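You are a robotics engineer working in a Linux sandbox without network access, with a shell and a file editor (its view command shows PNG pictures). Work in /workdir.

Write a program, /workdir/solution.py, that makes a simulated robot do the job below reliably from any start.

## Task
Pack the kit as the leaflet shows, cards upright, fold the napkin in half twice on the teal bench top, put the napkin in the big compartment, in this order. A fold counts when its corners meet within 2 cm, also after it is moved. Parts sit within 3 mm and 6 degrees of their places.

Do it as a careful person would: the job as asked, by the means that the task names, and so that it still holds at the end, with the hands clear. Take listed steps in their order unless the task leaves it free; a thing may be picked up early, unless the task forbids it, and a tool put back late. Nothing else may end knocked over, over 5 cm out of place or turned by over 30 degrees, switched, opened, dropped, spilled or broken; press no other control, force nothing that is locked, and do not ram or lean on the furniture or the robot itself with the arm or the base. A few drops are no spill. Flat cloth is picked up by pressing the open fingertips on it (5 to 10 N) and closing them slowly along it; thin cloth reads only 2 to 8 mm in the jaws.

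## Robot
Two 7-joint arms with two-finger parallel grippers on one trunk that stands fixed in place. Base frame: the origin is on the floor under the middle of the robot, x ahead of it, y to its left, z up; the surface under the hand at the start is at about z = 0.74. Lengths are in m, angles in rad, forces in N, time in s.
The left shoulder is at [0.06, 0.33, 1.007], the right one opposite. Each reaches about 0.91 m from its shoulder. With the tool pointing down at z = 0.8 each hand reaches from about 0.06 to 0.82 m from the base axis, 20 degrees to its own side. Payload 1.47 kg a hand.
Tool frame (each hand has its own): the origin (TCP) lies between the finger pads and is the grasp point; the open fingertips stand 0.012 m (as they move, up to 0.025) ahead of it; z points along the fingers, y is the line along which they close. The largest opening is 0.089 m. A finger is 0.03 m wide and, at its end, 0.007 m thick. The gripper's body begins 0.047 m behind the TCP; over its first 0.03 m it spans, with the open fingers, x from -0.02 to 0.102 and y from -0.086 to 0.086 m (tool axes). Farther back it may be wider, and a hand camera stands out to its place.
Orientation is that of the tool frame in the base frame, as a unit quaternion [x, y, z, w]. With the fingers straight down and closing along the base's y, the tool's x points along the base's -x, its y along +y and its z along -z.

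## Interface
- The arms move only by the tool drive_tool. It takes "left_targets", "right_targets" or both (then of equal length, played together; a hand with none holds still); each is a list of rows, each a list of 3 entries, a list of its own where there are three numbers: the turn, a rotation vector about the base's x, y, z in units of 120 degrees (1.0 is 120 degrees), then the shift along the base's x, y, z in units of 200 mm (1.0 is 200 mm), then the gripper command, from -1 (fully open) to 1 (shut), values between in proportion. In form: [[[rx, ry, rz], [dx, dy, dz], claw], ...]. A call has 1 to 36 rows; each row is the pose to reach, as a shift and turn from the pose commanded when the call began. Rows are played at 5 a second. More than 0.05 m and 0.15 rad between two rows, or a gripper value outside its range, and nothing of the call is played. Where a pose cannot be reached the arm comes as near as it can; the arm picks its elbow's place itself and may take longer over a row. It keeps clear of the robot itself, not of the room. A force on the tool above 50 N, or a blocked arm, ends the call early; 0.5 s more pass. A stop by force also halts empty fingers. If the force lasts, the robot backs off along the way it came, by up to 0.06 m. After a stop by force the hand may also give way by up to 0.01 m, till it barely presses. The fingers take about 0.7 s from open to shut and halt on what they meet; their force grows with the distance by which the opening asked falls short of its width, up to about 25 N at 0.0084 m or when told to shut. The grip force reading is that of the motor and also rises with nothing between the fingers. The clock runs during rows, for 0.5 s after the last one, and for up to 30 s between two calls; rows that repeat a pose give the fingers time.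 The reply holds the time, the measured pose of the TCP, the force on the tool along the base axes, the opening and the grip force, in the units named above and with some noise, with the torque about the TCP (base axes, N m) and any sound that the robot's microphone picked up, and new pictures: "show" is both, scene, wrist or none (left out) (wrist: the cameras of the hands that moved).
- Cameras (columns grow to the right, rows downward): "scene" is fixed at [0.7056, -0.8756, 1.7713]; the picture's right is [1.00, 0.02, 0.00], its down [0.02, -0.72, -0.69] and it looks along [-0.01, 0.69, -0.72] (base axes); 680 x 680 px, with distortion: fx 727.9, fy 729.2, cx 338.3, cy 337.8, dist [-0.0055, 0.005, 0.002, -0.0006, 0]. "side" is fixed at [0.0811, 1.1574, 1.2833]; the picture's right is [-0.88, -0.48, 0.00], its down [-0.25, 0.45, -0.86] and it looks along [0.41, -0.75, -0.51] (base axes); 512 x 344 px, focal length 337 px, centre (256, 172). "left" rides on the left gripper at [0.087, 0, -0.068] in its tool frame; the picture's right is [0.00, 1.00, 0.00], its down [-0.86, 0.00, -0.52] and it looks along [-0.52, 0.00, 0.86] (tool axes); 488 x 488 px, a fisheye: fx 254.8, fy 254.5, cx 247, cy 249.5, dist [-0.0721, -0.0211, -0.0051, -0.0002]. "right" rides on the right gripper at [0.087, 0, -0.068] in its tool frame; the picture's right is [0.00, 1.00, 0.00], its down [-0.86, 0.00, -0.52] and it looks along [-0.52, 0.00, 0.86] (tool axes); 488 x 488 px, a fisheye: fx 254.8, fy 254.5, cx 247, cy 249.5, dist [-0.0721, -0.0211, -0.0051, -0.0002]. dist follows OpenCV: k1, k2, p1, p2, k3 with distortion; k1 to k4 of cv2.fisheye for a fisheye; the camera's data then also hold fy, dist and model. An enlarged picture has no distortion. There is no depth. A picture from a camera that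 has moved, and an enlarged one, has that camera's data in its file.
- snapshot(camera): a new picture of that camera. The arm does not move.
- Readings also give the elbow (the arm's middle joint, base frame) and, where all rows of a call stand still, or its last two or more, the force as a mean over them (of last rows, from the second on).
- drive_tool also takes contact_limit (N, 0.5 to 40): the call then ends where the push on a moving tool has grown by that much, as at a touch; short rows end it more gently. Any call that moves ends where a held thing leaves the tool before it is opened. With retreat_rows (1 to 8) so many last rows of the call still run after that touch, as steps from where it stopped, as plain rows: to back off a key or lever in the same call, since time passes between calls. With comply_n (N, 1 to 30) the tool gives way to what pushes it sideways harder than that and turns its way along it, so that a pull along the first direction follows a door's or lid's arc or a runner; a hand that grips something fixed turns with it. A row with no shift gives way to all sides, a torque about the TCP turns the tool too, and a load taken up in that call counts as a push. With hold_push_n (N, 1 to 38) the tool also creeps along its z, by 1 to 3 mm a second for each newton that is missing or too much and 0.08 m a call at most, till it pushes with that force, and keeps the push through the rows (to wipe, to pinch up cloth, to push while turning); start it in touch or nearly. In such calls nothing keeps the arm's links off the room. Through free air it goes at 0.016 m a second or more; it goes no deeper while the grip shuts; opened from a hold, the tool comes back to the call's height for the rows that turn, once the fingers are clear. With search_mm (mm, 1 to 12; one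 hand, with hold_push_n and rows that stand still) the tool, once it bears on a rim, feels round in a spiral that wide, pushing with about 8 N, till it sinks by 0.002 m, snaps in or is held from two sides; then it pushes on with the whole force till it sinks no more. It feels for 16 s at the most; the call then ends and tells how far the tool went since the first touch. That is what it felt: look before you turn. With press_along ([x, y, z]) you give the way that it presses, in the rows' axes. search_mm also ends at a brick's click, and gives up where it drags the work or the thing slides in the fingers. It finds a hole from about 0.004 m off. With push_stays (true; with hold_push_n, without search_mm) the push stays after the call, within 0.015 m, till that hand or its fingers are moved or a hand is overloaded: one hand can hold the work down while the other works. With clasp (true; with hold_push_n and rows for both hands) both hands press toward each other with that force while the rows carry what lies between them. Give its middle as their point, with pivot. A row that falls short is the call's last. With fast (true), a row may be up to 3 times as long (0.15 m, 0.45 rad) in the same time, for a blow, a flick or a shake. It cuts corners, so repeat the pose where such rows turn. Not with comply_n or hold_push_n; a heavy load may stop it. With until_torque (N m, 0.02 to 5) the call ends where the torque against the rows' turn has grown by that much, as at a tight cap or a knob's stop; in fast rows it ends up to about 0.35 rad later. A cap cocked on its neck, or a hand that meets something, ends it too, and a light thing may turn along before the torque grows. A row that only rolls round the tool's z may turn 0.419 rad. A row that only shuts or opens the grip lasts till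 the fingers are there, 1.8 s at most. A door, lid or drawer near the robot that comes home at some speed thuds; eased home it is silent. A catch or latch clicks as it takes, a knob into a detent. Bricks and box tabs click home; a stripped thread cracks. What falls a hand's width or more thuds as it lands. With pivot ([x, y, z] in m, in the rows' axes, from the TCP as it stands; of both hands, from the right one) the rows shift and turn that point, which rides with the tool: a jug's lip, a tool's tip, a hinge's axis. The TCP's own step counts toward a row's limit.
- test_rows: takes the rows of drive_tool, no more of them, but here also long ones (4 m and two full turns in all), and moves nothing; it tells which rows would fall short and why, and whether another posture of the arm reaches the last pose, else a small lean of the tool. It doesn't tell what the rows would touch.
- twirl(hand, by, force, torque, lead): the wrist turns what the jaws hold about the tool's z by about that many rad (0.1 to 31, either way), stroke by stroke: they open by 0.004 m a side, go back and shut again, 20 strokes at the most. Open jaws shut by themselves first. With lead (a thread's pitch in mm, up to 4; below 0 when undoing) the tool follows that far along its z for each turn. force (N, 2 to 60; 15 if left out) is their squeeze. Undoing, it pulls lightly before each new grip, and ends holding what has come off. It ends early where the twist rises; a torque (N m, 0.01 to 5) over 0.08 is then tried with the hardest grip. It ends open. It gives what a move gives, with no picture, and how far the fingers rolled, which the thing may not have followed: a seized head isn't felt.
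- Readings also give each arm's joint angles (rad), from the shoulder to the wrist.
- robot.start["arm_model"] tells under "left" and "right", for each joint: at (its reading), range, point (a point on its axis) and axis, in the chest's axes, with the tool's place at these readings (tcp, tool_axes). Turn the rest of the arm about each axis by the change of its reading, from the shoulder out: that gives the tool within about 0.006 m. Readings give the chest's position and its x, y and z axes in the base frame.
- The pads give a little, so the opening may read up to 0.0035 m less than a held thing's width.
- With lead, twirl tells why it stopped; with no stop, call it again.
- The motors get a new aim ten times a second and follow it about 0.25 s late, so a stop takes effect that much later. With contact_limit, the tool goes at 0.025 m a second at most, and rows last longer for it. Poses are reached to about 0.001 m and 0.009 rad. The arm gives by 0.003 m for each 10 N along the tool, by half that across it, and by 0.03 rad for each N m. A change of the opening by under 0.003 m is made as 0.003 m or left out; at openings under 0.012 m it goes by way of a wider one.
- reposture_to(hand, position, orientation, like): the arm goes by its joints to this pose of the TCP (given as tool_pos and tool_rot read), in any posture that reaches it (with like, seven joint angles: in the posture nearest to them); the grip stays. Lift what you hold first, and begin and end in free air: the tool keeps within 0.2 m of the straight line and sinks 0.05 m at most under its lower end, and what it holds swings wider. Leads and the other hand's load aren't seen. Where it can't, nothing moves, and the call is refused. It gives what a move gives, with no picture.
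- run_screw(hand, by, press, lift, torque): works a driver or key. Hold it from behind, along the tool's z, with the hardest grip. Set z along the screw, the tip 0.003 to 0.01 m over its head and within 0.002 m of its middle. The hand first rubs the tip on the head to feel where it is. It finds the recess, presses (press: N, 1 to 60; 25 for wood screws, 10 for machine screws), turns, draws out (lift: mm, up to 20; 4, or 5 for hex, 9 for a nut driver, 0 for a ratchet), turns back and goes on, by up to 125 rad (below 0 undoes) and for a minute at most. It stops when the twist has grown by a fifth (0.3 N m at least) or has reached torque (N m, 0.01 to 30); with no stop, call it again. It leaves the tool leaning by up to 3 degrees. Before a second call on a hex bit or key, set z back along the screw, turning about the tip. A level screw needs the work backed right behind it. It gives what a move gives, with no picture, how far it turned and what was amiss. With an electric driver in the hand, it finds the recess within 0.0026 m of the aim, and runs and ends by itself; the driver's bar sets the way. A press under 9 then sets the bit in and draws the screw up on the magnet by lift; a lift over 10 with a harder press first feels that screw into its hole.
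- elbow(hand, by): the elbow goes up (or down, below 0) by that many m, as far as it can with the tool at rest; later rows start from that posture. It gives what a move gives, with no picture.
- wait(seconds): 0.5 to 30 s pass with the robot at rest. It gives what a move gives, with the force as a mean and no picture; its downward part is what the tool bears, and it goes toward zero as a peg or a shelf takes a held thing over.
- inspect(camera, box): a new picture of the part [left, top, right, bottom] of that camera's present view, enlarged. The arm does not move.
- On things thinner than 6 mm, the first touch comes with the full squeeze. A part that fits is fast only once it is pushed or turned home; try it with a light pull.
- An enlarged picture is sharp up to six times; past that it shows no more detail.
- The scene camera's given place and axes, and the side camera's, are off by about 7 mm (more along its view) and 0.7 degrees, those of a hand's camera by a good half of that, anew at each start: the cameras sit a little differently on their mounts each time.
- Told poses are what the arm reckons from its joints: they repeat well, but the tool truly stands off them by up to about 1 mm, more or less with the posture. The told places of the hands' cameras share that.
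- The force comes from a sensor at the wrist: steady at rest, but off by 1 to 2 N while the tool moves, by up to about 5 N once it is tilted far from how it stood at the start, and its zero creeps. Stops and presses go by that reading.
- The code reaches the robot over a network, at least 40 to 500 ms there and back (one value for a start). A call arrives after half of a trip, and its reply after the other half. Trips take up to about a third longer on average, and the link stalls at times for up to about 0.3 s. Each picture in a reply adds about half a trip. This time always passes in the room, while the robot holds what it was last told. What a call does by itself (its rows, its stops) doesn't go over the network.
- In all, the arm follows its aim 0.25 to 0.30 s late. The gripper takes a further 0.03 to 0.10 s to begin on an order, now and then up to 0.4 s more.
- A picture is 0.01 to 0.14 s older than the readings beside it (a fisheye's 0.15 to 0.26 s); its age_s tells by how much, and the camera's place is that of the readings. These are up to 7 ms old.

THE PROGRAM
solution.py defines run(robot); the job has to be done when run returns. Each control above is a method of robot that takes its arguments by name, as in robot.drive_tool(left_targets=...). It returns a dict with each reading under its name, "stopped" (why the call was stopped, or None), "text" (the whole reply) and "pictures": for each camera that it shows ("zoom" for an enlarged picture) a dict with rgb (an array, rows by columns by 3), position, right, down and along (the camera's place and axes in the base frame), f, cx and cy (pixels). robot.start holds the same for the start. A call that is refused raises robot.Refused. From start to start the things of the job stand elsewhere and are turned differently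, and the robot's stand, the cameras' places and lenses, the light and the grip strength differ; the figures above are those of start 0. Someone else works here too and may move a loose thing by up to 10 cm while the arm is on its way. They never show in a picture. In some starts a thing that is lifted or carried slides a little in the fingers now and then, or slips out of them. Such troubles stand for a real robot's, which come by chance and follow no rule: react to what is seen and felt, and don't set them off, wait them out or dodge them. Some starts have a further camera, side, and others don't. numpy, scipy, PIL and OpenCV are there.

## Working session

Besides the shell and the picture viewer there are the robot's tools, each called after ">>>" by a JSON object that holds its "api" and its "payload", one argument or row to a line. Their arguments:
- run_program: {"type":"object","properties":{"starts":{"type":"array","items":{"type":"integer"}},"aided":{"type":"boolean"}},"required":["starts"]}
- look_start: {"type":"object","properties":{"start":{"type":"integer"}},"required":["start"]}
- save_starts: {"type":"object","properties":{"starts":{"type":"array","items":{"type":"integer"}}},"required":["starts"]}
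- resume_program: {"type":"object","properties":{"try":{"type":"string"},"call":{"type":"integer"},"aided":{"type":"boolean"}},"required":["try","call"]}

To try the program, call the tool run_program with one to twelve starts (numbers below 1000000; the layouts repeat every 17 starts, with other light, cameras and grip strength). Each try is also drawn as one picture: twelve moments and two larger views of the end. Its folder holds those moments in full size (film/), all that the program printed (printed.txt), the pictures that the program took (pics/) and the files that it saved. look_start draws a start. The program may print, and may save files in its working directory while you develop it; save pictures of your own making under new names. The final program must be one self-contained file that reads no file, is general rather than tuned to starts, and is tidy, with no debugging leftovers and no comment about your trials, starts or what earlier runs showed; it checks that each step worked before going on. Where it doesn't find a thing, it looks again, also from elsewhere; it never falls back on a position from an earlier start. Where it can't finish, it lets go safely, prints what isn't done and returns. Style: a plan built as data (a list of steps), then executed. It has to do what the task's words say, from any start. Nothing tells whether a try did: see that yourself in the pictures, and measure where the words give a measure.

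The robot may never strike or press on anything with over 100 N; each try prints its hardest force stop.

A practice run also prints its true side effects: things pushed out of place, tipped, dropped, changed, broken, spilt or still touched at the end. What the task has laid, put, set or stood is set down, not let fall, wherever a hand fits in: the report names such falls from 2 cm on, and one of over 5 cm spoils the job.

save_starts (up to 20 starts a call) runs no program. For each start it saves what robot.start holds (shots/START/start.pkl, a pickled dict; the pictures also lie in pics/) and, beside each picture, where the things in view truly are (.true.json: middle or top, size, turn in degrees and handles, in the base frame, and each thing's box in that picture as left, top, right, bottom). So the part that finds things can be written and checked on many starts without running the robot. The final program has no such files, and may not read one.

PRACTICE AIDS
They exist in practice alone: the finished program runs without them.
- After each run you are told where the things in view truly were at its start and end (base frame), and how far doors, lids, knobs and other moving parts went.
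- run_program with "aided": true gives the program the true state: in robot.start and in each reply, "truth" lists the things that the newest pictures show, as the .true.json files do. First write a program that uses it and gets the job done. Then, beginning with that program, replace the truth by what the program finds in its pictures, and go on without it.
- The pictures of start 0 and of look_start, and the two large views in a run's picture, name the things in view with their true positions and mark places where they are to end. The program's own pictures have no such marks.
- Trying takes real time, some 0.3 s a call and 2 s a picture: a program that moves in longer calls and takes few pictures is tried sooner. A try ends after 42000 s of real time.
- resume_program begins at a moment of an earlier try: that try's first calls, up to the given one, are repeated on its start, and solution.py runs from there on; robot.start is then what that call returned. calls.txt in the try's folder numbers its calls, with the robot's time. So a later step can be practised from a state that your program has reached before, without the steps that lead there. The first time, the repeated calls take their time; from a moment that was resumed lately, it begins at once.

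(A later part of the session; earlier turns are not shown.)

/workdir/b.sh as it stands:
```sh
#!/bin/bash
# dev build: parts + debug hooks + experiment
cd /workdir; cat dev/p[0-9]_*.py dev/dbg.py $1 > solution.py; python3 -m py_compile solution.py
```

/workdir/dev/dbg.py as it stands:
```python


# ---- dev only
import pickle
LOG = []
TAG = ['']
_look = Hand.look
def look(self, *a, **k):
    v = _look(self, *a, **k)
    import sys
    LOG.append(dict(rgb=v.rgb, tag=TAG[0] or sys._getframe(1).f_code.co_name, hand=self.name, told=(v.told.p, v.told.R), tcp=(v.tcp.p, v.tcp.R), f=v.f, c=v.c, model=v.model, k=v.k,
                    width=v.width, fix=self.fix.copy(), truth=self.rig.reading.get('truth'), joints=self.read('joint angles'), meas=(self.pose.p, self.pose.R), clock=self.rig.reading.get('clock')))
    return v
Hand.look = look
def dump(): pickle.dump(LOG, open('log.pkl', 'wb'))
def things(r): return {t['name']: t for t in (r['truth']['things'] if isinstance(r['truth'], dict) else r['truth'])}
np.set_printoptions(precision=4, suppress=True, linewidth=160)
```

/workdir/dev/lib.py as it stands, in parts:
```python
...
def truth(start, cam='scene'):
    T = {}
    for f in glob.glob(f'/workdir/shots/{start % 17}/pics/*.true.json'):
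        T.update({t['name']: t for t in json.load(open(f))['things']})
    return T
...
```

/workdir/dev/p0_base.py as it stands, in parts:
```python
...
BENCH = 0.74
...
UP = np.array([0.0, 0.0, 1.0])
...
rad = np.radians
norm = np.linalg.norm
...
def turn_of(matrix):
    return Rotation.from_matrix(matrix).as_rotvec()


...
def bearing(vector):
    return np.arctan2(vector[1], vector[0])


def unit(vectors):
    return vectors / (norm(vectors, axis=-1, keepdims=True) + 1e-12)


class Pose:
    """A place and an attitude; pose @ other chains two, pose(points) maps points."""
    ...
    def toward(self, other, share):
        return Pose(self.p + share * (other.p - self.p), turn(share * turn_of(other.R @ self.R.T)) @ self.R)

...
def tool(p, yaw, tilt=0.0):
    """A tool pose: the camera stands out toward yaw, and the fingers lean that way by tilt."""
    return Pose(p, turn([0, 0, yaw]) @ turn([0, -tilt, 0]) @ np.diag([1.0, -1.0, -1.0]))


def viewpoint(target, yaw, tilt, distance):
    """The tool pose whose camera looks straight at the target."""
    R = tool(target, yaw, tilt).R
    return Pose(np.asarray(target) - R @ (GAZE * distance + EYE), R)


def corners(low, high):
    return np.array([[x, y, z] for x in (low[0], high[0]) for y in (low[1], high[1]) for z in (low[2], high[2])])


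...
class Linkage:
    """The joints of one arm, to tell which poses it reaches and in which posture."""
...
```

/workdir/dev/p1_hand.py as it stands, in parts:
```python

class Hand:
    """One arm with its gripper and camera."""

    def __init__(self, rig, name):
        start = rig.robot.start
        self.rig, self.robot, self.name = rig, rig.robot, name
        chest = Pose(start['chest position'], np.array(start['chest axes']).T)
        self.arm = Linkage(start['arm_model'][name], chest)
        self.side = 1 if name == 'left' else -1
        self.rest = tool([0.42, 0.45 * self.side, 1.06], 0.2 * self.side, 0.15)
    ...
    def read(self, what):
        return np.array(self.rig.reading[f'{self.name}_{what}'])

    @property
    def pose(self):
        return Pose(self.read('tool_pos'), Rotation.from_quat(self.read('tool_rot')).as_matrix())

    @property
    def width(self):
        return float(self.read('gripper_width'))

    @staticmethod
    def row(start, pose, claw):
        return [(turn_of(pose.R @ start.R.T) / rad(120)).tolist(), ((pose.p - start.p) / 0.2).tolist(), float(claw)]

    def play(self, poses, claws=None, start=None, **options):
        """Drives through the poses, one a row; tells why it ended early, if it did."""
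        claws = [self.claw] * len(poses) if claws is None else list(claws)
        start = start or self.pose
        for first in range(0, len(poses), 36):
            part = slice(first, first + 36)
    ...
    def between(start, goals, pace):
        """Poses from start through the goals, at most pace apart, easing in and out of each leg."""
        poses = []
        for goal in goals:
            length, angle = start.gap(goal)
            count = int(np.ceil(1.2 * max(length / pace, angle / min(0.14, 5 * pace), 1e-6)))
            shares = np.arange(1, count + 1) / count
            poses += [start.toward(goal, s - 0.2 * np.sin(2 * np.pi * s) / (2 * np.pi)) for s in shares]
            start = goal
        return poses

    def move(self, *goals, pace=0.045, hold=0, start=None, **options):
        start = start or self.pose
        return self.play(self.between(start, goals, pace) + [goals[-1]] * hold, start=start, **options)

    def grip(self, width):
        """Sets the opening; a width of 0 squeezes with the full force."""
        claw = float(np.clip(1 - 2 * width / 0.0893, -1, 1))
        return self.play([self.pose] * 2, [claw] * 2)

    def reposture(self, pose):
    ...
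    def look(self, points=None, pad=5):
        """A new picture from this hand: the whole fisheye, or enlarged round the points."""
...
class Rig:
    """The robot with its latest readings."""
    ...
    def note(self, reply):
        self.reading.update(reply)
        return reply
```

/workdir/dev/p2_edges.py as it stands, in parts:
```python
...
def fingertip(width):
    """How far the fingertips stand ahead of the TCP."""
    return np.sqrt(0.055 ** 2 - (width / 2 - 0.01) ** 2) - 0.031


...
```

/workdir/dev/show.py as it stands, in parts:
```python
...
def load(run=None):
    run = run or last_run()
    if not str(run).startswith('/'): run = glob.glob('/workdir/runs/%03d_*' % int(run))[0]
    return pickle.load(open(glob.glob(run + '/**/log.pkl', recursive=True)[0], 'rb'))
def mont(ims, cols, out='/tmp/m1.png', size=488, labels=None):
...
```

View /workdir/start0/pics/000_scene.png

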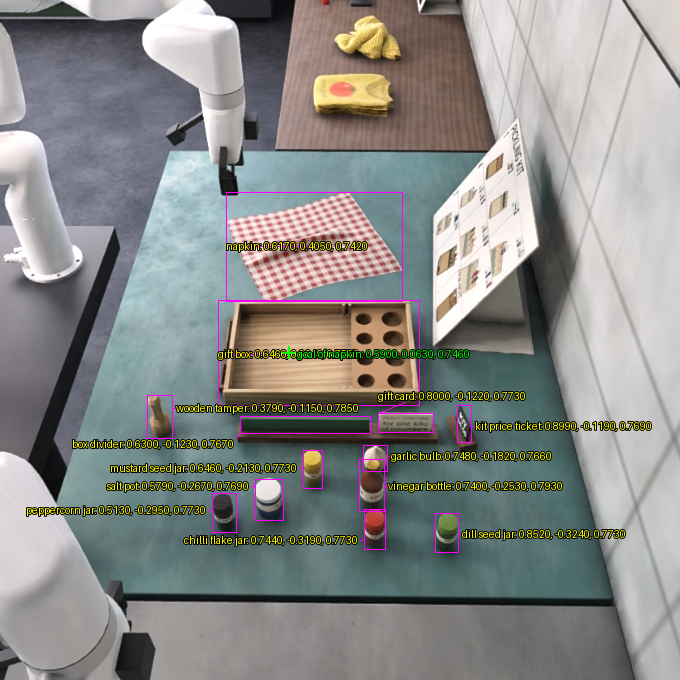

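```bash
cd /workdir && python3 dev/show.py 6 "range(0,40)" 5 360; python3 -c "
import sys; sys.path.insert(0,'dev')
from show import *
L=load('/workdir/runs/006_start0'); print([(i,l['tag'],l['hand']) for i,l in enumerate(L)])
import json; print(json.dumps(json.load(open('shots/0/pics/000_scene.true.json')))[:3500])
"; ls shots/0 shots/0/pics
```

```text
[(0, 'first', 'right'), (1, 'cal', 'right'), (2, 'cal', 'right'), (3, 'cal', 'right'), (4, 'cal', 'right'), (5, 'cal', 'right'), (6, 'fing', 'right'), (7, 'jars', 'right'), (8, 'jars', 'right'), (9, 'jars', 'right'), (10, 'first', 'left'), (11, 'cal', 'left'), (12, 'cal', 'left'), (13, 'cal', 'left'), (14, 'cal', 'left'), (15, 'cal', 'left'), (16, 'fing', 'left'), (17, 'napkin', 'left'), (18, 'leaflet', 'left')]
{"time_s": 0.0, "things": [{"name": "gift box", "centre": [0.646, 0.064, 0.758], "size": [0.236, 0.36, 0.036], "yaw": -89.0, "tilt": 0, "foot_top_z": [0.74, 0.776], "box": [218, 300, 419, 405]}, {"name": "dill seed jar", "centre": [0.852, -0.324, 0.773], "size": [0.03, 0.03, 0.066], "yaw": 113.0, "tilt": 0, "foot_top_z": [0.74, 0.806], "box": [435, 513, 458, 552]}, {"name": "mustard seed jar", "centre": [0.646, -0.213, 0.773], "size": [0.03, 0.03, 0.066], "yaw": -30.0, "tilt": 0, "foot_top_z": [0.74, 0.806], "box": [303, 450, 322, 488]}, {"name": "chilli flake jar", "centre": [0.744, -0.319, 0.773], "size": [0.03, 0.03, 0.066], "yaw": -59.0, "tilt": 0, "foot_top_z": [0.74, 0.806], "box": [364, 509, 385, 549]}, {"name": "peppercorn jar", "centre": [0.513, -0.295, 0.773], "size": [0.03, 0.03, 0.066], "yaw": 111.0, "tilt": 0, "foot_top_z": [0.74, 0.806], "box": [212, 493, 236, 532]}, {"name": "garlic bulb", "centre": [0.748, -0.182, 0.766], "size": [0.04, 0.038, 0.052], "yaw": 120.0, "tilt": 0, "foot_top_z": [0.74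, 0.792], "box": [363, 445, 387, 471]}, {"name": "salt pot", "centre": [0.579, -0.267, 0.769], "size": [0.04, 0.04, 0.058], "yaw": -10.0, "tilt": 0, "foot_top_z": [0.74, 0.798], "box": [255, 479, 283, 520]}, {"name": "vinegar bottle", "centre": [0.74, -0.253, 0.793], "size": [0.036, 0.036, 0.107], "yaw": 151.0, "tilt": 0, "foot_top_z": [0.74, 0.847], "box": [359, 459, 384, 511]}, {"name": "wooden tamper", "centre": [0.379, -0.115, 0.785], "size": [0.033, 0.033, 0.09], "yaw": -33.0, "tilt": 0, "foot_top_z": [0.74, 0.83], "box": [147, 395, 172, 438]}, {"name": "box divider", "centre": [0.63, -0.123, 0.767], "size": [0.218, 0.006, 0.046], "yaw": 0.0, "tilt": 0, "foot_top_z": [0.744, 0.79], "box": [240, 416, 370, 433]}, {"name": "gift card", "centre": [0.8, -0.122, 0.773], "size": [0.09, 0.003, 0.058], "yaw": 0.0, "tilt": 1, "foot_top_z": [0.744, 0.802], "box": [378, 413, 433, 432]}, {"name": "kit price ticket", "centre": [0.899, -0.119, 0.769], "size": [0.048, 0.004, 0.05], "yaw": -76.0, "tilt": 0, "foot_top_z": [0.744, 0.794], "box": [457, 405, 471, 442]}, {"name": "napkin", "centre": [0.617, 0.405, 0.742], "corners": [[0.417, 0.49, 0.741], [0.532, 0.207, 0.741], [0.819, 0.317, 0.741], [0.699, 0.609, 0.741]], "top_z": 0.762, "own_corners": [[0.417, 0.49, 0.741], [0.532, 0.207, 0.741], [0.819, 0.317, 0.741], [0.699, 0.609, 0.741]], "lies_open": 0.93, "box": [226, 192, 402, 301]}, {"name": "teal bench top", "top": [0.663, 0.19, 0.74], "size": [1.18, 0.84], "yaw": -90.0}, {"name": "big compartment", "top": [0.59, 0.063, 0.746], "size": [0.216, 0.204], "yaw": -89.0}, {"name": "cup tread", "centre": [0.538, -0.71, 0.746], "size": [0.276, 0.054, 0.013], "yaw": -90.0, "tilt": 0, "foot_top_z": [0.74, 0.753]}]}
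shots/0:
pics
start.pkl

shots/0/pics:
000_left.json
000_left.png
000_left.true.json
000_right.json
000_right.png
000_right.true.json
000_scene.json
000_scene.png
000_scene.true.json
000_side.json
000_side.png
000_side.true.json
```

```bash
cd /workdir && cat > dev/e2.py <<'EOF'
def nap(rig):
    t = things(rig.reading)['napkin']; return np.array(t['own_corners']), t
def pinch(h, p, yaw, w=0.035, force=7, tilt=0):
    g = tool([p[0], p[1], BENCH + fingertip(w) + 0.002], yaw, tilt)
    h.move(g + [0, 0, 0.08]); h.grip(w); h.move(g + [0, 0, 0.012])
    print('touch', h.move(g + [0, 0, -0.01], contact_limit=3), h.pose.p, h.read('contact_force'))
    c0 = h.claw; a = h.pose
    print(h.play([a] * 12, [c0] * 3 + list(np.linspace(c0, 1, 8)) + [1], hold_push_n=force), h.pose.p, h.width, h.read('contact_force'), h.read('finger_force'))
def shot(rig, cam='scene'):
    r = rig.note(rig.robot.snapshot(camera=cam)); LOG.append(dict(rgb=r['pictures'][cam]['rgb'], tag=cam))
def overview(rig):
    h = rig.left; h.move(viewpoint([0.6, 0.38, BENCH], 0, rad(25), 0.42), hold=1); h.look(); C, t = nap(rig); print({k: v for k, v in t.items() if k not in ('name', 'box')}); return C
def run(robot):
    rig = Rig(robot); h = rig.left
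    for k in rig.hands: k.reposture(k.rest)
    C = overview(rig)
    near, far = (C[0] + C[1]) / 2, (C[2] + C[3]) / 2; d = unit(far - near); yaw = bearing(d); L = norm(far - near)
    a, b = far - 0.02 * d, near + 0.02 * d
    pinch(h, a, yaw, tilt=rad(8)); g = h.pose; shot(rig)
    path = [g + ((b - a) * s + UP * 0.11 * np.sin(np.pi * s) ** 0.7 + UP * 0.008 * s) for s in np.linspace(0, 0.999, 25)[1:]]
    for k in range(0, 24, 6):
        print(h.play(path[k:k + 6]), h.width); shot(rig)
    h.look(); h.grip(0.04); h.move(h.pose + [0, 0, 0.1]); shot(rig)
    overview(rig); shot(rig)
    dump()
EOF
./b.sh dev/e2.py
```

```text
(no output)
```

>>> {"api": "run_program", "payload": {
  "starts": [0],
  "aided": true
}}

```text
start 0: the program ran to its end; ended at 37 s after 25 calls; force stops 0; side effects: none; picture: runs/008_start0/film.png
truly, at the start (base frame, m): gift box middle [0.646, 0.064, 0.758], turned -89.0 degrees; dill seed jar middle [0.852, -0.324, 0.773], turned 113.0 degrees; mustard seed jar middle [0.646, -0.213, 0.773], turned -30.0 degrees; chilli flake jar middle [0.744, -0.319, 0.773], turned -59.0 degrees; peppercorn jar middle [0.513, -0.295, 0.773], turned 111.0 degrees; garlic bulb middle [0.748, -0.182, 0.766], turned 120.0 degrees; salt pot middle [0.579, -0.267, 0.769], turned -10.0 degrees; vinegar bottle middle [0.74, -0.253, 0.793], turned 151.0 degrees; wooden tamper middle [0.379, -0.115, 0.785], turned -33.0 degrees; box divider middle [0.63, -0.123, 0.767], turned 0.0 degrees; gift card middle [0.8, -0.122, 0.773], turned 0.0 degrees; kit price ticket middle [0.899, -0.119, 0.769], turned -76.0 degrees; napkin middle [0.617, 0.405, 0.742], its own corners [[0.417, 0.49, 0.741], [0.532, 0.207, 0.741], [0.819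, 0.317, 0.741], [0.699, 0.609, 0.741]], 93% lying open; teal bench top top [0.663, 0.19, 0.74], turned -90.0 degrees; big compartment top [0.59, 0.063, 0.746], turned -89.0 degrees; cup tread middle [0.538, -0.71, 0.746], turned -90.0 degrees
truly, at the end (base frame, m): gift box middle [0.646, 0.064, 0.758], turned -89.0 degrees; dill seed jar middle [0.852, -0.324, 0.773], turned 113.0 degrees; mustard seed jar middle [0.646, -0.213, 0.773], turned -30.0 degrees; chilli flake jar middle [0.744, -0.319, 0.773], turned -59.0 degrees; peppercorn jar middle [0.513, -0.295, 0.773], turned 111.0 degrees; garlic bulb middle [0.748, -0.182, 0.766], turned 120.0 degrees; salt pot middle [0.579, -0.267, 0.769], turned -10.0 degrees; vinegar bottle middle [0.74, -0.253, 0.793], turned 151.0 degrees; wooden tamper middle [0.379, -0.115, 0.785], turned -33.0 degrees; box divider middle [0.63, -0.123, 0.767], turned 0.0 degrees; gift card middle [0.8, -0.122, 0.773], turned 0.0 degrees; kit price ticket middle [0.899, -0.119, 0.769], turned -76.0 degrees; napkin middle [0.538, 0.372, 0.746], its own corners [[0.42, 0.498, 0.741], [0.538, 0.205, 0.741], [0.603, 0.401, 0.741], [0.599, 0.391, 0.744]], 40% lying open; teal bench top top [0.663, 0.19, 0.74], turned -90.0 degrees; big compartment top [0.59, 0.063, 0.746], turned -89.0 degrees; cup tread middle [0.538, -0.71, 0.746], turned -90.0 degrees
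{'centre': [0.617, 0.405, 0.742], 'corners': [[0.417, 0.49, 0.741], [0.532, 0.207, 0.741], [0.819, 0.317, 0.741], [0.699, 0.609, 0.741]], 'top_z': 0.762, 'own_corners': [[0.417, 0.49, 0.741], [0.532, 0.207, 0.741], [0.819, 0.317, 0.741], [0.699, 0.609, 0.741]], 'lies_open': 0.93}
touch stopped in row 1 (left hand): the force on the tool changed by as much as was asked; the commanded pose now lies on the row's line, as far along as the tool got [0.741  0.4553 0.7674] [ 0.1 -0.2  0.5]
None [0.7437 0.4555 0.7675] 0.002 [-0.8 -0.4  6.6] 24.9
None 0.002
None 0.002
None 0.002
None 0.002
{'centre': [0.538, 0.372, 0.746], 'corners': [[0.42, 0.498, 0.741], [0.538, 0.205, 0.741], [0.649, 0.268, 0.742], [0.546, 0.527, 0.741]], 'top_z': 0.778, 'own_corners': [[0.42, 0.498, 0.741], [0.538, 0.205, 0.741], [0.603, 0.401, 0.741], [0.599, 0.391, 0.744]], 'lies_open': 0.4}
```

```bash
cd /workdir && python3 -c "
import sys; sys.path.insert(0,'dev')
from show import *
L=load()
mont([l['rgb'][60:360,150:450] if l['tag']=='scene' else l['rgb'] for l in L],5,size=400)"
```

```text
(no output)
```

View /tmp/m1.png

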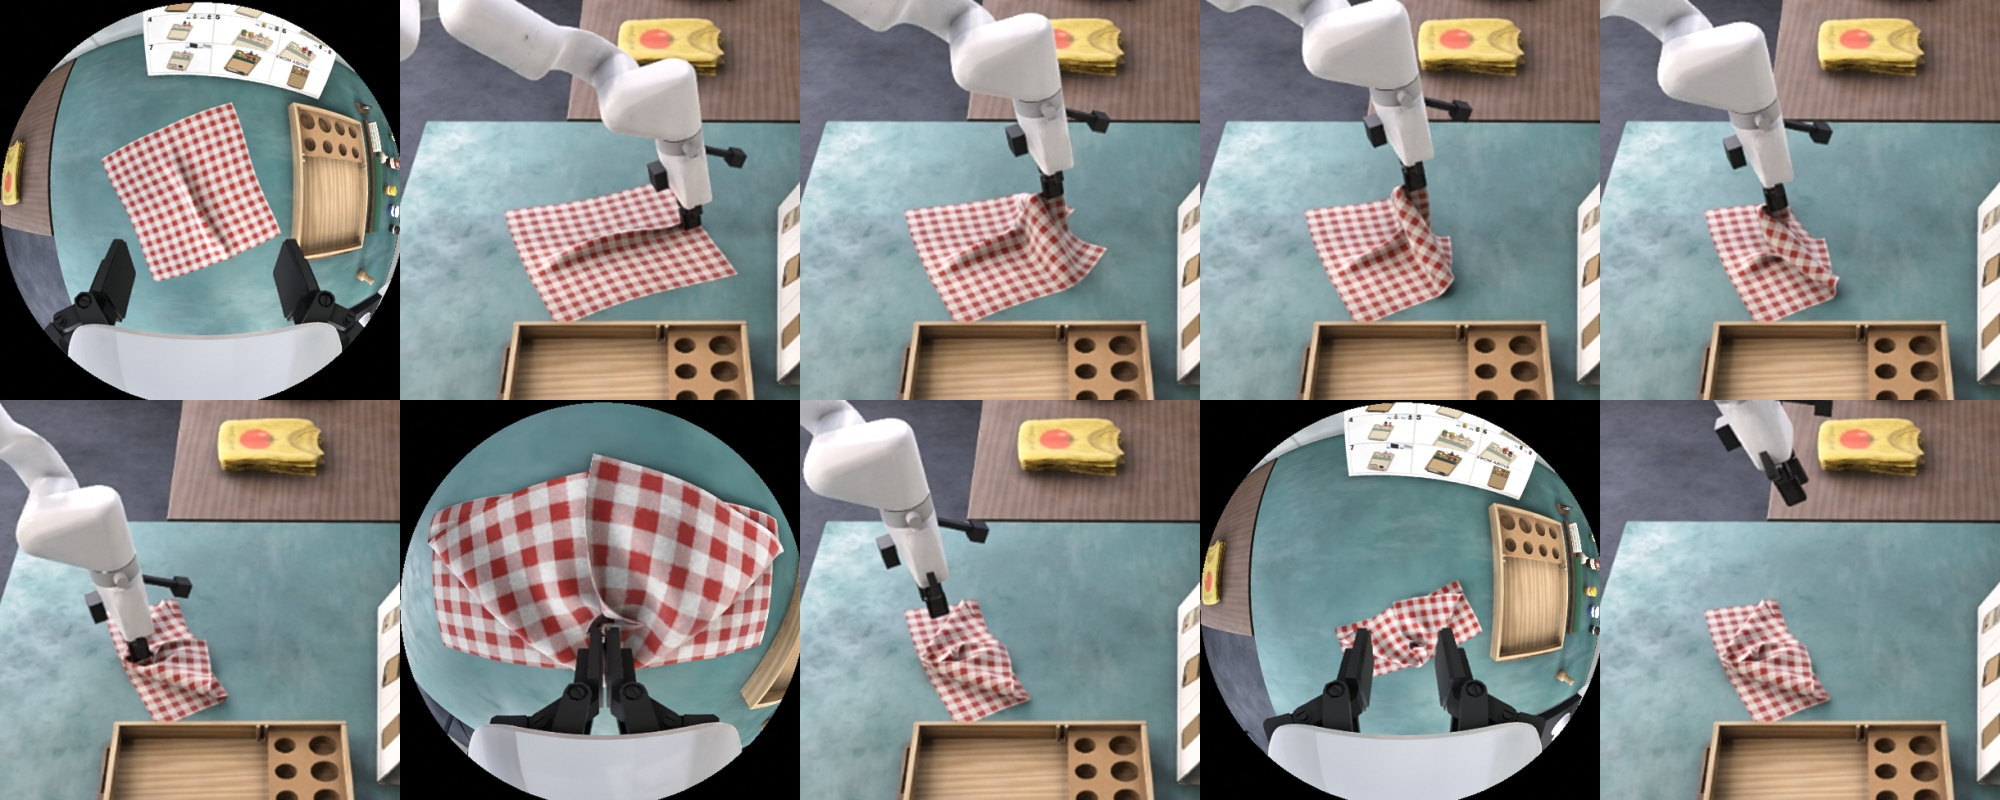

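```bash
cd /workdir && cat > /tmp/a.py <<'EOF'
exec(open('/workdir/dev/lib.py').read())
for s in range(17):
    T = truth(s); n = T['napkin']; b = T['gift box']; t = T['teal bench top']
    st = pickle.load(open(f'shots/{s}/start.pkl','rb'))
    chest = Pose(st['chest position'], np.array(st['chest axes']).T)
    sh = Linkage(st['arm_model']['right'], chest).shoulder
    C = np.array(n['own_corners'])
    print(s, 'box', b['centre'][:2], round(b['yaw']+90), 'bench x%.2f..%.2f y%.2f..%.2f %d' % (t['top'][0]-t['size'][1]/2, t['top'][0]+t['size'][1]/2, t['top'][1]-t['size'][0]/2, t['top'][1]+t['size'][0]/2, t['yaw']+90), 'C', ' '.join('%.2f,%.2f'%tuple(c[:2]) for c in C), 'dR', norm(C[:, :2]-sh[:2], axis=1), 'sides', (1000*norm(C-np.roll(C,-1,0),axis=1)).round().astype(int), n['top_z'])
print(sh)
EOF
python3 /tmp/a.py; cat runs/008_start0/calls.txt | cut -c1-150 | head -30; ls -la --time-style=full-iso runs/008_start0/pics | head -20
```

```text
0 box [0.646, 0.064] 1 bench x0.24..1.08 y-0.40..0.78 0 C 0.42,0.49 0.53,0.21 0.82,0.32 0.70,0.61 dR [0.89 0.71 1.   1.14] sides [305 307 316 306] 0.762
1 box [0.61, -0.001] -1 bench x0.19..1.03 y-0.45..0.73 0 C 0.41,0.47 0.51,0.18 0.81,0.28 0.70,0.57 dR [0.87 0.68 0.96 1.11] sides [306 308 315 308] 0.762
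2 box [0.568, 0.052] -2 bench x0.19..1.03 y-0.40..0.78 0 C 0.39,0.54 0.49,0.25 0.78,0.35 0.68,0.65 dR [0.93 0.73 0.99 1.15] sides [305 308 315 306] 0.762
3 box [0.51, -0.079] 1 bench x0.19..1.03 y-0.55..0.63 0 C 0.47,0.40 0.50,0.10 0.80,0.12 0.78,0.43 dR [0.84 0.61 0.87 1.05] sides [306 307 315 307] 0.762
4 box [0.631, -0.161] 0 bench x0.19..1.03 y-0.60..0.58 0 C 0.41,0.35 0.41,0.04 0.72,0.04 0.71,0.36 dR [0.76 0.51 0.76 0.95] sides [306 307 315 307] 0.762
5 box [0.574, -0.039] 6 bench x0.19..1.03 y-0.50..0.68 0 C 0.43,0.47 0.48,0.17 0.79,0.22 0.73,0.53 dR [0.88 0.65 0.91 1.09] sides [305 308 314 307] 0.762
6 box [0.583, -0.058] 2 bench x0.19..1.03 y-0.50..0.68 0 C 0.46,0.47 0.50,0.17 0.81,0.21 0.76,0.52 dR [0.9  0.67 0.92 1.1 ] sides [306 307 316 307] 0.762
7 box [0.615, -0.036] -3 bench x0.19..1.03 y-0.50..0.68 0 C 0.45,0.45 0.49,0.14 0.80,0.17 0.76,0.49 dR [0.87 0.64 0.9  1.08] sides [305 308 316 307] 0.762
8 box [0.64, -0.07] 1 bench x0.19..1.03 y-0.55..0.63 0 C 0.43,0.41 0.44,0.11 0.75,0.12 0.74,0.43 dR [0.83 0.58 0.82 1.02] sides [306 307 314 307] 0.762
9 box [0.628, -0.052] -1 bench x0.19..1.03 y-0.50..0.68 0 C 0.41,0.44 0.45,0.13 0.75,0.16 0.72,0.47 dR [0.85 0.6  0.85 1.04] sides [307 307 316 307] 0.762
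10 box [0.581, -0.028] -2 bench x0.19..1.03 y-0.50..0.68 0 C 0.47,0.46 0.43,0.16 0.74,0.12 0.77,0.43 dR [0.89 0.61 0.81 1.04] sides [307 306 315 307] 0.762
11 box [0.576, -0.142] 5 bench x0.19..1.03 y-0.60..0.58 0 C 0.44,0.39 0.44,0.09 0.75,0.08 0.74,0.40 dR [0.82 0.57 0.8  1.  ] sides [306 307 315 306] 0.762
12 box [0.631, -0.054] 1 bench x0.19..1.03 y-0.50..0.68 0 C 0.46,0.46 0.52,0.15 0.82,0.21 0.76,0.52 dR [0.88 0.67 0.94 1.1 ] sides [307 308 315 307] 0.762
13 box [0.539, -0.045] -4 bench x0.19..1.03 y-0.50..0.68 0 C 0.36,0.40 0.43,0.10 0.73,0.17 0.66,0.47 dR [0.78 0.57 0.84 1.  ] sides [306 308 314 307] 0.762
14 box [0.596, -0.058] -2 bench x0.19..1.03 y-0.50..0.68 0 C 0.46,0.44 0.51,0.14 0.81,0.18 0.76,0.49 dR [0.87 0.65 0.91 1.08] sides [307 308 315 307] 0.762
15 box [0.616, -0.059] 0 bench x0.19..1.03 y-0.50..0.68 0 C 0.38,0.42 0.44,0.12 0.74,0.18 0.68,0.49 dR [0.82 0.59 0.85 1.03] sides [307 307 315 307] 0.762
16 box [0.621, -0.134] -4 bench x0.19..1.03 y-0.60..0.58 0 C 0.45,0.36 0.48,0.05 0.78,0.07 0.76,0.39 dR [0.79 0.57 0.83 1.  ] sides [306 307 315 306] 0.762
[ 0.06 -0.33  1.01]
1 3.8 s reposture_to
2 7.6 s reposture_to
3 9.6 s drive_tool
4 9.8 s snapshot
5 12.9 s drive_tool
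6 15.2 s drive_tool
7 16.3 s drive_tool
8 17.8 s drive_tool
9 22.3 s drive_tool
10 22.5 s snapshot
11 24.6 s drive_tool
12 24.8 s snapshot
13 26.8 s drive_tool
14 26.9 s snapshot
15 28.9 s drive_tool
16 29.0 s snapshot
17 31.0 s drive_tool
18 31.1 s snapshot
19 31.3 s snapshot
20 32.9 s drive_tool
21 34.2 s drive_tool
22 34.3 s snapshot
23 36.5 s drive_tool
24 36.6 s snapshot
25 36.8 s snapshot
total 6360
drwxr-xr-x 2 agent agent   4096 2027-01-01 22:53:25.112731818 +0000 .
drwxr-xr-x 4 agent agent   4096 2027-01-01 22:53:32.424298889 +0000 ..
-rw-r--r-- 1 agent agent    273 1970-01-01 00:00:00.000000000 +0000 000_left.json
-rw-r--r-- 1 agent agent 305036 1970-01-01 00:00:00.000000000 +0000 000_left.png
-rw-r--r-- 1 agent agent    275 1970-01-01 00:00:00.000000000 +0000 000_right.json
-rw-r--r-- 1 agent agent 294754 1970-01-01 00:00:00.000000000 +0000 000_right.png
-rw-r--r-- 1 agent agent    275 1970-01-01 00:00:00.000000000 +0000 000_scene.json
-rw-r--r-- 1 agent agent 582729 1970-01-01 00:00:00.000000000 +0000 000_scene.png
-rw-r--r-- 1 agent agent    197 1970-01-01 00:00:00.000000000 +0000 000_side.json
-rw-r--r-- 1 agent agent 258338 1970-01-01 00:00:00.000000000 +0000 000_side.png
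-rw-r--r-- 1 agent agent    277 1970-01-01 00:00:00.000000000 +0000 005_left.json
-rw-r--r-- 1 agent agent 316949 1970-01-01 00:00:00.000000000 +0000 005_left.png
-rw-r--r-- 1 agent agent    275 1970-01-01 00:00:00.000000000 +0000 013_scene.json
-rw-r--r-- 1 agent agent 583706 1970-01-01 00:00:00.000000000 +0000 013_scene.png
-rw-r--r-- 1 agent agent    275 1970-01-01 00:00:00.000000000 +0000 015_scene.json
-rw-r--r-- 1 agent agent 582936 1970-01-01 00:00:00.000000000 +0000 015_scene.png
-rw-r--r-- 1 agent agent    275 1970-01-01 00:00:00.000000000 +0000 017_scene.json
-rw-r--r-- 1 agent agent 581523 1970-01-01 00:00:00.000000000 +0000 017_scene.png
-rw-r--r-- 1 agent agent    275 1970-01-01 00:00:00.000000000 +0000 019_scene.json
```

```bash
cd /workdir && python3 - <<'EOF'
s = open('dev/p1_hand.py').read()
a = s.index("    @staticmethod\n    def row(")
b = s.index("    @staticmethod\n    def between")
s = s[:a] + '''    def play(self, poses, claws=None, **options):
        return self.rig.play({self: poses}, {self: claws} if claws is not None else {}, **options)

''' + s[b:]
s = s.replace('''    def move(self, *goals, pace=0.045, hold=0, start=None, **options):
        start = start or self.pose
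        return self.play(self.between(start, goals, pace) + [goals[-1]] * hold, start=start, **options)
''', '''    def move(self, *goals, pace=0.045, hold=0, **options):
        return self.play(self.between(self.pose, goals, pace) + [goals[-1]] * hold, **options)
''')
s = s.replace('''        claw = float(np.clip(1 - 2 * width / 0.0893, -1, 1))
        return self.play([self.pose] * 2, [claw] * 2)''', '''        return self.play([self.pose] * 2, [claw_for(width)] * 2)''')
s = s.replace('''class Hand:
''', '''def claw_for(width):
    return float(np.clip(1 - 2 * width / 0.0893, -1, 1))


def row(start, pose, claw):
    return [(turn_of(pose.R @ start.R.T) / rad(120)).tolist(), ((pose.p - start.p) / 0.2).tolist(), float(claw)]


class Hand:
''')
s += '''
    def play(self, paths, claws, **options):
        """Drives each hand through its poses, one a row; tells why that ended early, if it did."""
        starts = {hand: hand.pose for hand in paths}
        count = len(next(iter(paths.values())))
        for first in range(0, count, 36):
            rows = {}
            for hand, poses in paths.items():
                steps = list(zip(poses, claws.get(hand, [hand.claw] * count)))[first:first + 36]
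                rows[hand.name + '_targets'] = [row(starts[hand], pose, claw) for pose, claw in steps]
                starts[hand], hand.claw = steps[-1]
            reply = self.note(self.robot.drive_tool(**rows, **options))
            short = [str(value) for key, value in reply.items() if 'out of reach' in key]
            if reply['stopped'] or short:
                return reply['stopped'] or 'out of reach: ' + short[0]
        return None

    def move(self, goals, pace=0.045, hold=0, **options):
        """Moves the hands together, each through its own list of goals."""
        paths = {hand: [hand.pose] for hand in goals}
        for leg in zip(*goals.values()):
            count = max(len(hand.between(paths[hand][-1], [goal], pace)) for hand, goal in zip(goals, leg))
            for hand, goal in zip(goals, leg):
                paths[hand] += [paths[hand][-1].toward(goal, share) for share in easing(count)]
        return self.play({hand: path[1:] + path[-1:] * hold for hand, path in paths.items()}, {}, **options)
'''
s = s.replace('''            shares = np.arange(1, count + 1) / count
            poses += [start.toward(goal, s - 0.2 * np.sin(2 * np.pi * s) / (2 * np.pi)) for s in shares]
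''', '''            poses += [start.toward(goal, share) for share in easing(count)]
''')
s = s.replace('''def row(start''', '''def easing(count):
    shares = np.arange(1, count + 1) / count
    return shares - 0.2 * np.sin(2 * np.pi * shares) / (2 * np.pi)


def row(start''')
open('dev/p1_hand.py', 'w').write(s)
EOF
cat > dev/nap.py <<'EOF'
def nap(rig):
    t = things(rig.reading)['napkin']; return np.array(t['own_corners']), t
def pinch(h, p, yaw, w=0.035, force=7, tilt=0, go=True, z=0.0):
    g = tool([p[0], p[1], BENCH + z], yaw, tilt); g = g + (-g.R[:, 2] * fingertip(w) + UP * (0.002 + 0.015 * abs(np.sin(tilt))))
    if go:
        h.move(g + [0, 0, 0.1]); h.grip(w)
    h.move(g + [0, 0, 0.012])
    s = h.move(g + [0, 0, -0.01], contact_limit=4); print('touch', bool(s), (h.pose.p - g.p) * 1000, h.read('contact_force'), end=' ')
    c0 = h.claw; a = h.pose
    print(h.play([a] * 10, [c0] * 3 + list(np.linspace(c0, 1, 6)) + [1], hold_push_n=force, press_along=[0, 0, -1]), (h.pose.p - g.p) * 1000, h.width, h.read('contact_force'), h.read('finger_force'))
def shot(rig, cam='scene'):
    r = rig.note(rig.robot.snapshot(camera=cam)); LOG.append(dict(rgb=r['pictures'][cam]['rgb'], tag=cam))
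def zshot(rig, box, cam='scene'):
    r = rig.note(rig.robot.inspect(camera=cam, box=box)); LOG.append(dict(rgb=r['pictures']['zoom']['rgb'], tag='z' + cam))
def report(rig):
    C, t = nap(rig); print('own', (C * 1000).round().astype(int).tolist(), 'open', t['lies_open'], 'top', t['top_z']); return C
def fingers(h): return h.look(h.pose(corners([-.04, -.05, -.01], [.04, .05, .05])))
EOF
cat > dev/e3.py <<'EOF'
def run(robot):
    rig = Rig(robot); L, R = rig.left, rig.right
    for k in rig.hands: k.reposture(k.rest)
    C = report(rig)
    e1, e2 = unit(C[0] - C[1]), unit(C[3] + C[2] - C[0] - C[1]); yaw = bearing(e1)
    pl, pr = C[0] - 0.012 * e1 + 0.022 * e2, C[1] + 0.012 * e1 + 0.008 * e2
    print(R.move(tool([0.5, -0.1, 1.0], 0.7, rad(15)), tool([*pr[:2], 0.95], yaw, rad(15))))
    print(L.move(tool([*pl[:2], 0.95], yaw, 0)))
    pinch(R, pr, yaw, 0.03, tilt=rad(15)); fingers(R)
    pinch(L, pl, yaw, 0.03); fingers(L)
    gl, gr = L.pose, R.pose
    print(rig.move({L: [gl + [0, 0, 0.04] + 0.004 * e1], R: [gr + [0, 0, 0.04]]}, pace=0.015)); fingers(R); fingers(L); zshot(rig, [130, 80, 430, 380])
    span = norm((L.pose.p - R.pose.p)[:2])
    def at(x, z): return {L: [tool([x, 0.235 + span, 0.763 + z], np.pi / 2)], R: [tool([x, 0.235, 0.763 + z], np.pi / 2, rad(15))]}
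    print(rig.move(at(0.28, 0.06), pace=0.025)); zshot(rig, [130, 80, 430, 380]); C = report(rig)
    xf = (C[2, 0] + C[3, 0]) / 2 - 0.01
    for s in np.linspace(0, 1, 5)[1:]:
        print(rig.move(at(0.28 + s * (xf - 0.28), np.interp(s, [0, .25, .5, .75, 1], [0.06, 0.09, 0.1, 0.06, 0.006])), pace=0.025))
        if s in (0.5, 1): zshot(rig, [130, 80, 430, 380])
    report(rig); fingers(R); fingers(L)
    rig.play({h: [h.pose] * 3 for h in rig.hands}, {h: [claw_for(0.025)] * 3 for h in rig.hands}); fingers(R); fingers(L)
    rig.move({h: [h.pose + [0, 0, 0.12]] for h in rig.hands}); L.look(); zshot(rig, [130, 80, 430, 380]); report(rig)
    dump()
EOF
cat dev/nap.py dev/e3.py > /tmp/e.py; ./b.sh /tmp/e.py
```

```text
(no output)
```

>>> {"api": "run_program", "payload": {
  "starts": [0],
  "aided": true
}}

```text
start 0: the program ran to its end; ended at 57 s after 36 calls; force stops 0; side effects: none; picture: runs/009_start0/film.png
truly, at the start (base frame, m): gift box middle [0.646, 0.064, 0.758], turned -89.0 degrees; dill seed jar middle [0.852, -0.324, 0.773], turned 113.0 degrees; mustard seed jar middle [0.646, -0.213, 0.773], turned -30.0 degrees; chilli flake jar middle [0.744, -0.319, 0.773], turned -59.0 degrees; peppercorn jar middle [0.513, -0.295, 0.773], turned 111.0 degrees; garlic bulb middle [0.748, -0.182, 0.766], turned 120.0 degrees; salt pot middle [0.579, -0.267, 0.769], turned -10.0 degrees; vinegar bottle middle [0.74, -0.253, 0.793], turned 151.0 degrees; wooden tamper middle [0.379, -0.115, 0.785], turned -33.0 degrees; box divider middle [0.63, -0.123, 0.767], turned 0.0 degrees; gift card middle [0.8, -0.122, 0.773], turned 0.0 degrees; kit price ticket middle [0.899, -0.119, 0.769], turned -76.0 degrees; napkin middle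 [0.617, 0.405, 0.742], its own corners [[0.417, 0.49, 0.741], [0.532, 0.207, 0.741], [0.819, 0.317, 0.741], [0.699, 0.609, 0.741]], 93% lying open; teal bench top top [0.663, 0.19, 0.74], turned -90.0 degrees; big compartment top [0.59, 0.063, 0.746], turned -89.0 degrees; cup tread middle [0.538, -0.71, 0.746], turned -90.0 degrees
truly, at the end (base frame, m): gift box middle [0.646, 0.064, 0.758], turned -89.0 degrees; dill seed jar middle [0.852, -0.324, 0.773], turned 113.0 degrees; mustard seed jar middle [0.646, -0.213, 0.773], turned -30.0 degrees; chilli flake jar middle [0.744, -0.319, 0.773], turned -59.0 degrees; peppercorn jar middle [0.513, -0.295, 0.773], turned 111.0 degrees; garlic bulb middle [0.748, -0.182, 0.766], turned 120.0 degrees; salt pot middle [0.579, -0.267, 0.769], turned -10.0 degrees; vinegar bottle middle [0.74, -0.253, 0.793], turned 151.0 degrees; wooden tamper middle [0.379, -0.115, 0.785], turned -33.0 degrees; box divider middle [0.63, -0.123, 0.767], turned 0.0 degrees; gift card middle [0.8, -0.122, 0.773], turned 0.0 degrees; kit price ticket middle [0.899, -0.119, 0.769], turned -76.0 degrees; napkin middle [0.495, 0.453, 0.745], its own corners [[0.542, 0.537, 0.745], [0.418, 0.277, 0.744], [0.654, 0.386, 0.741], [0.498, 0.66, 0.741]], 54% lying open; teal bench top top [0.663, 0.19, 0.74], turned -90.0 degrees; big compartment top [0.59, 0.063, 0.746], turned -89.0 degrees; divider rack middle [0.685, -0.123, 0.748], turned 0.0 degrees
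own [[417, 490, 741], [532, 207, 741], [819, 317, 741], [699, 609, 741]] open 0.93 top 0.762
None
None
touch True [ 0.9798  0.096  -1.1445] [-0.4  0.5  0.8] None [ 1.0798  0.796  -1.5445] 0.0 [-1.7 -0.2  7.6] 16.2
touch True [ 1.1733 -0.0967  0.7277] [-0.2  0.2  0.6] None [1.5733 0.7033 0.1277] 0.002 [-0.3 -0.6  6.2] 11.7
None
None
own [[275, 540, 786], [370, 260, 741], [654, 386, 741], [498, 660, 741]] open 0.89 top 0.809
None
None
None
None
own [[554, 540, 742], [419, 277, 745], [654, 386, 741], [498, 660, 741]] open 0.54 top 0.771
own [[542, 537, 745], [418, 277, 744], [654, 386, 741], [498, 660, 741]] open 0.54 top 0.771
```

```bash
cd /workdir; python3 dev/show.py - "range(20)" 5 390
```

```text
(no output)
```

View /tmp/m1.png

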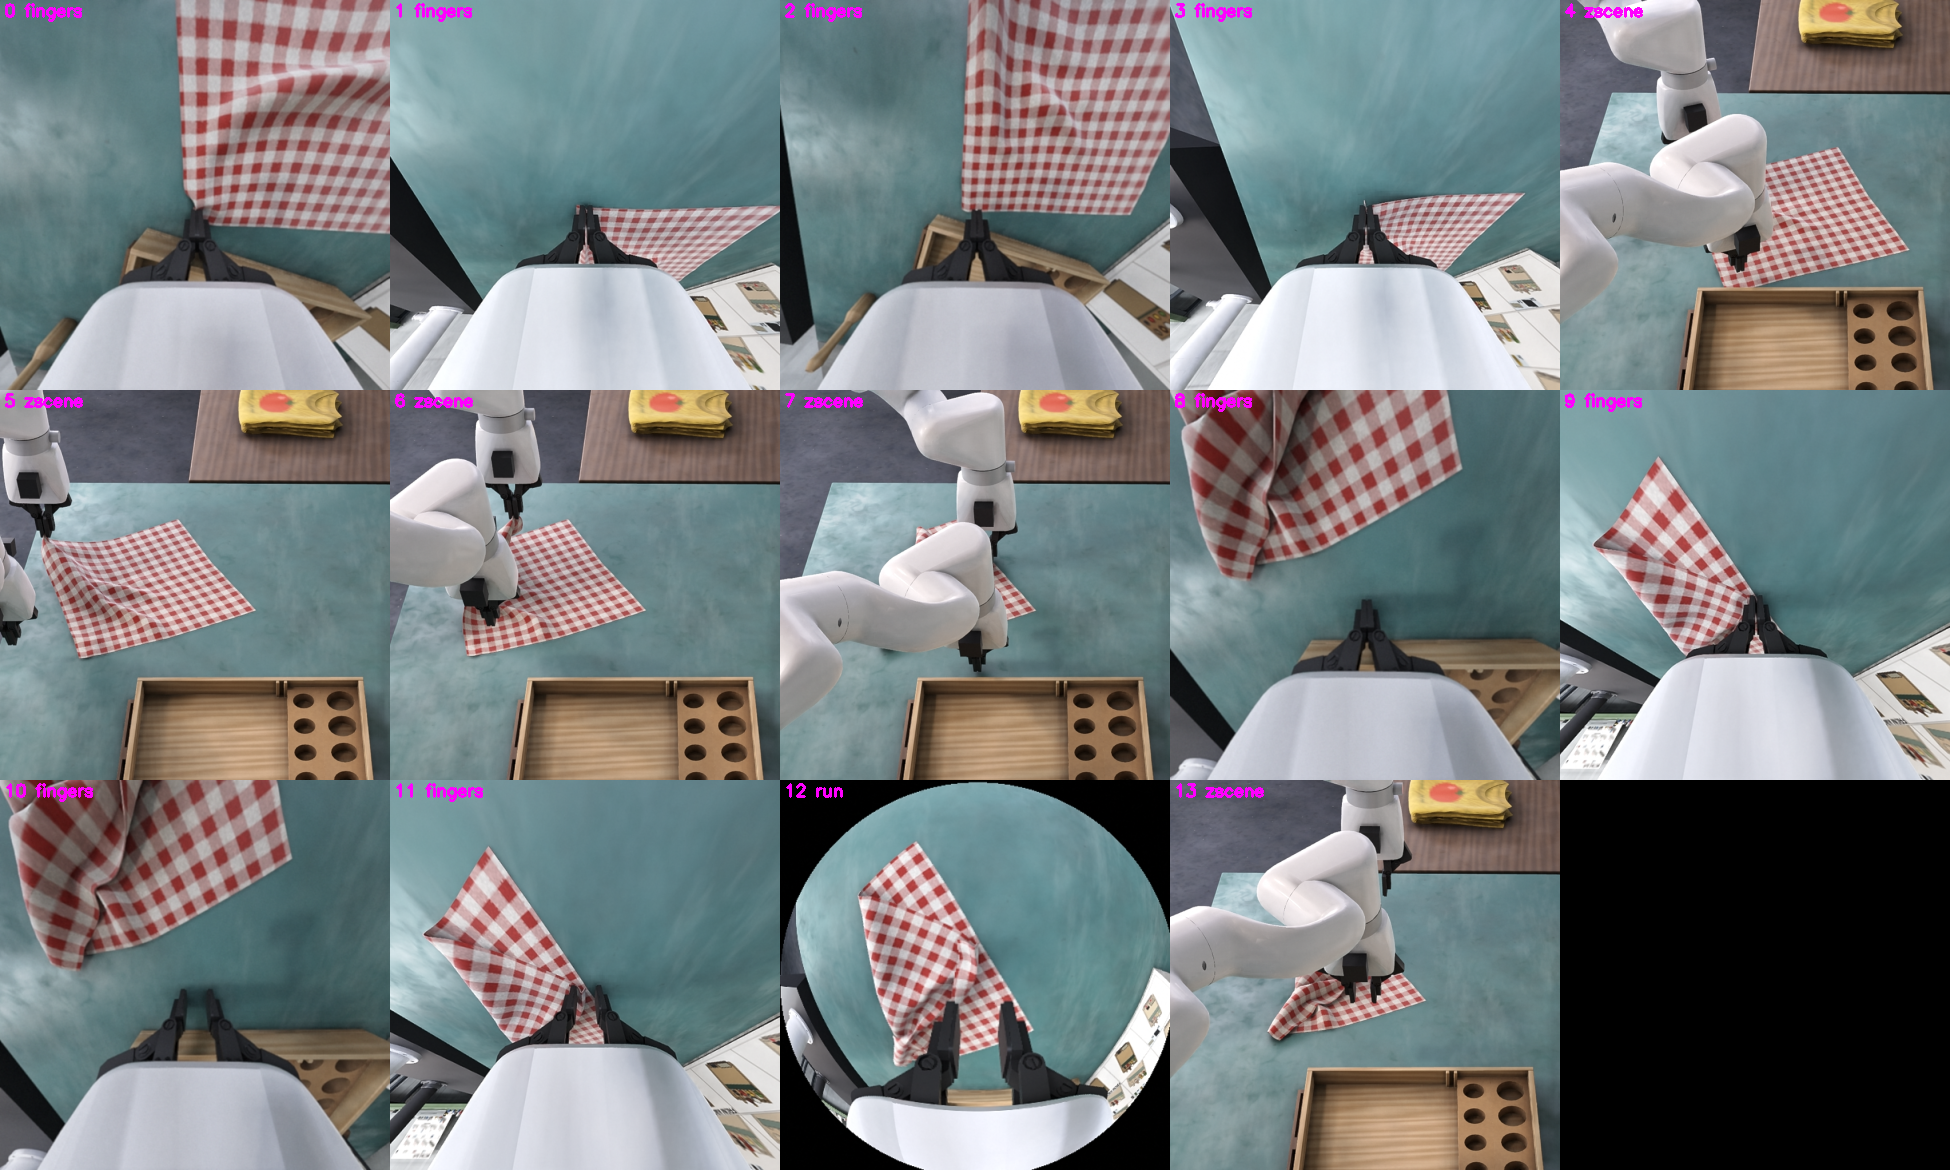

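```bash
cd /workdir && python3 - <<'EOF'
s = open('dev/e3.py').read()
s = s.replace("C[1] + 0.012 * e1 + 0.008 * e2", "C[1] + 0.018 * e1 + 0.017 * e2").replace("pinch(R, pr, yaw, 0.03, tilt=rad(15)); fingers(R)", "pinch(R, pr, yaw, 0.02, tilt=rad(8))").replace("pinch(L, pl, yaw, 0.03); fingers(L)", "pinch(L, pl, yaw, 0.03)")
s = s.replace("0.012 * e1 + 0.022", "0.014 * e1 + 0.022").replace("yaw, rad(15))))", "yaw, rad(8))))")
open('dev/e3.py', 'w').write(s)
s = open('dev/nap.py').read()
s = s.replace("corners([-.04, -.05, -.01], [.04, .05, .05])", "corners([-.03, -.03, .01], [.03, .03, .05])")
open('dev/nap.py', 'w').write(s)
EOF
cat dev/nap.py dev/e3.py > /tmp/e.py; ./b.sh /tmp/e.py
```

```text
(no output)
```

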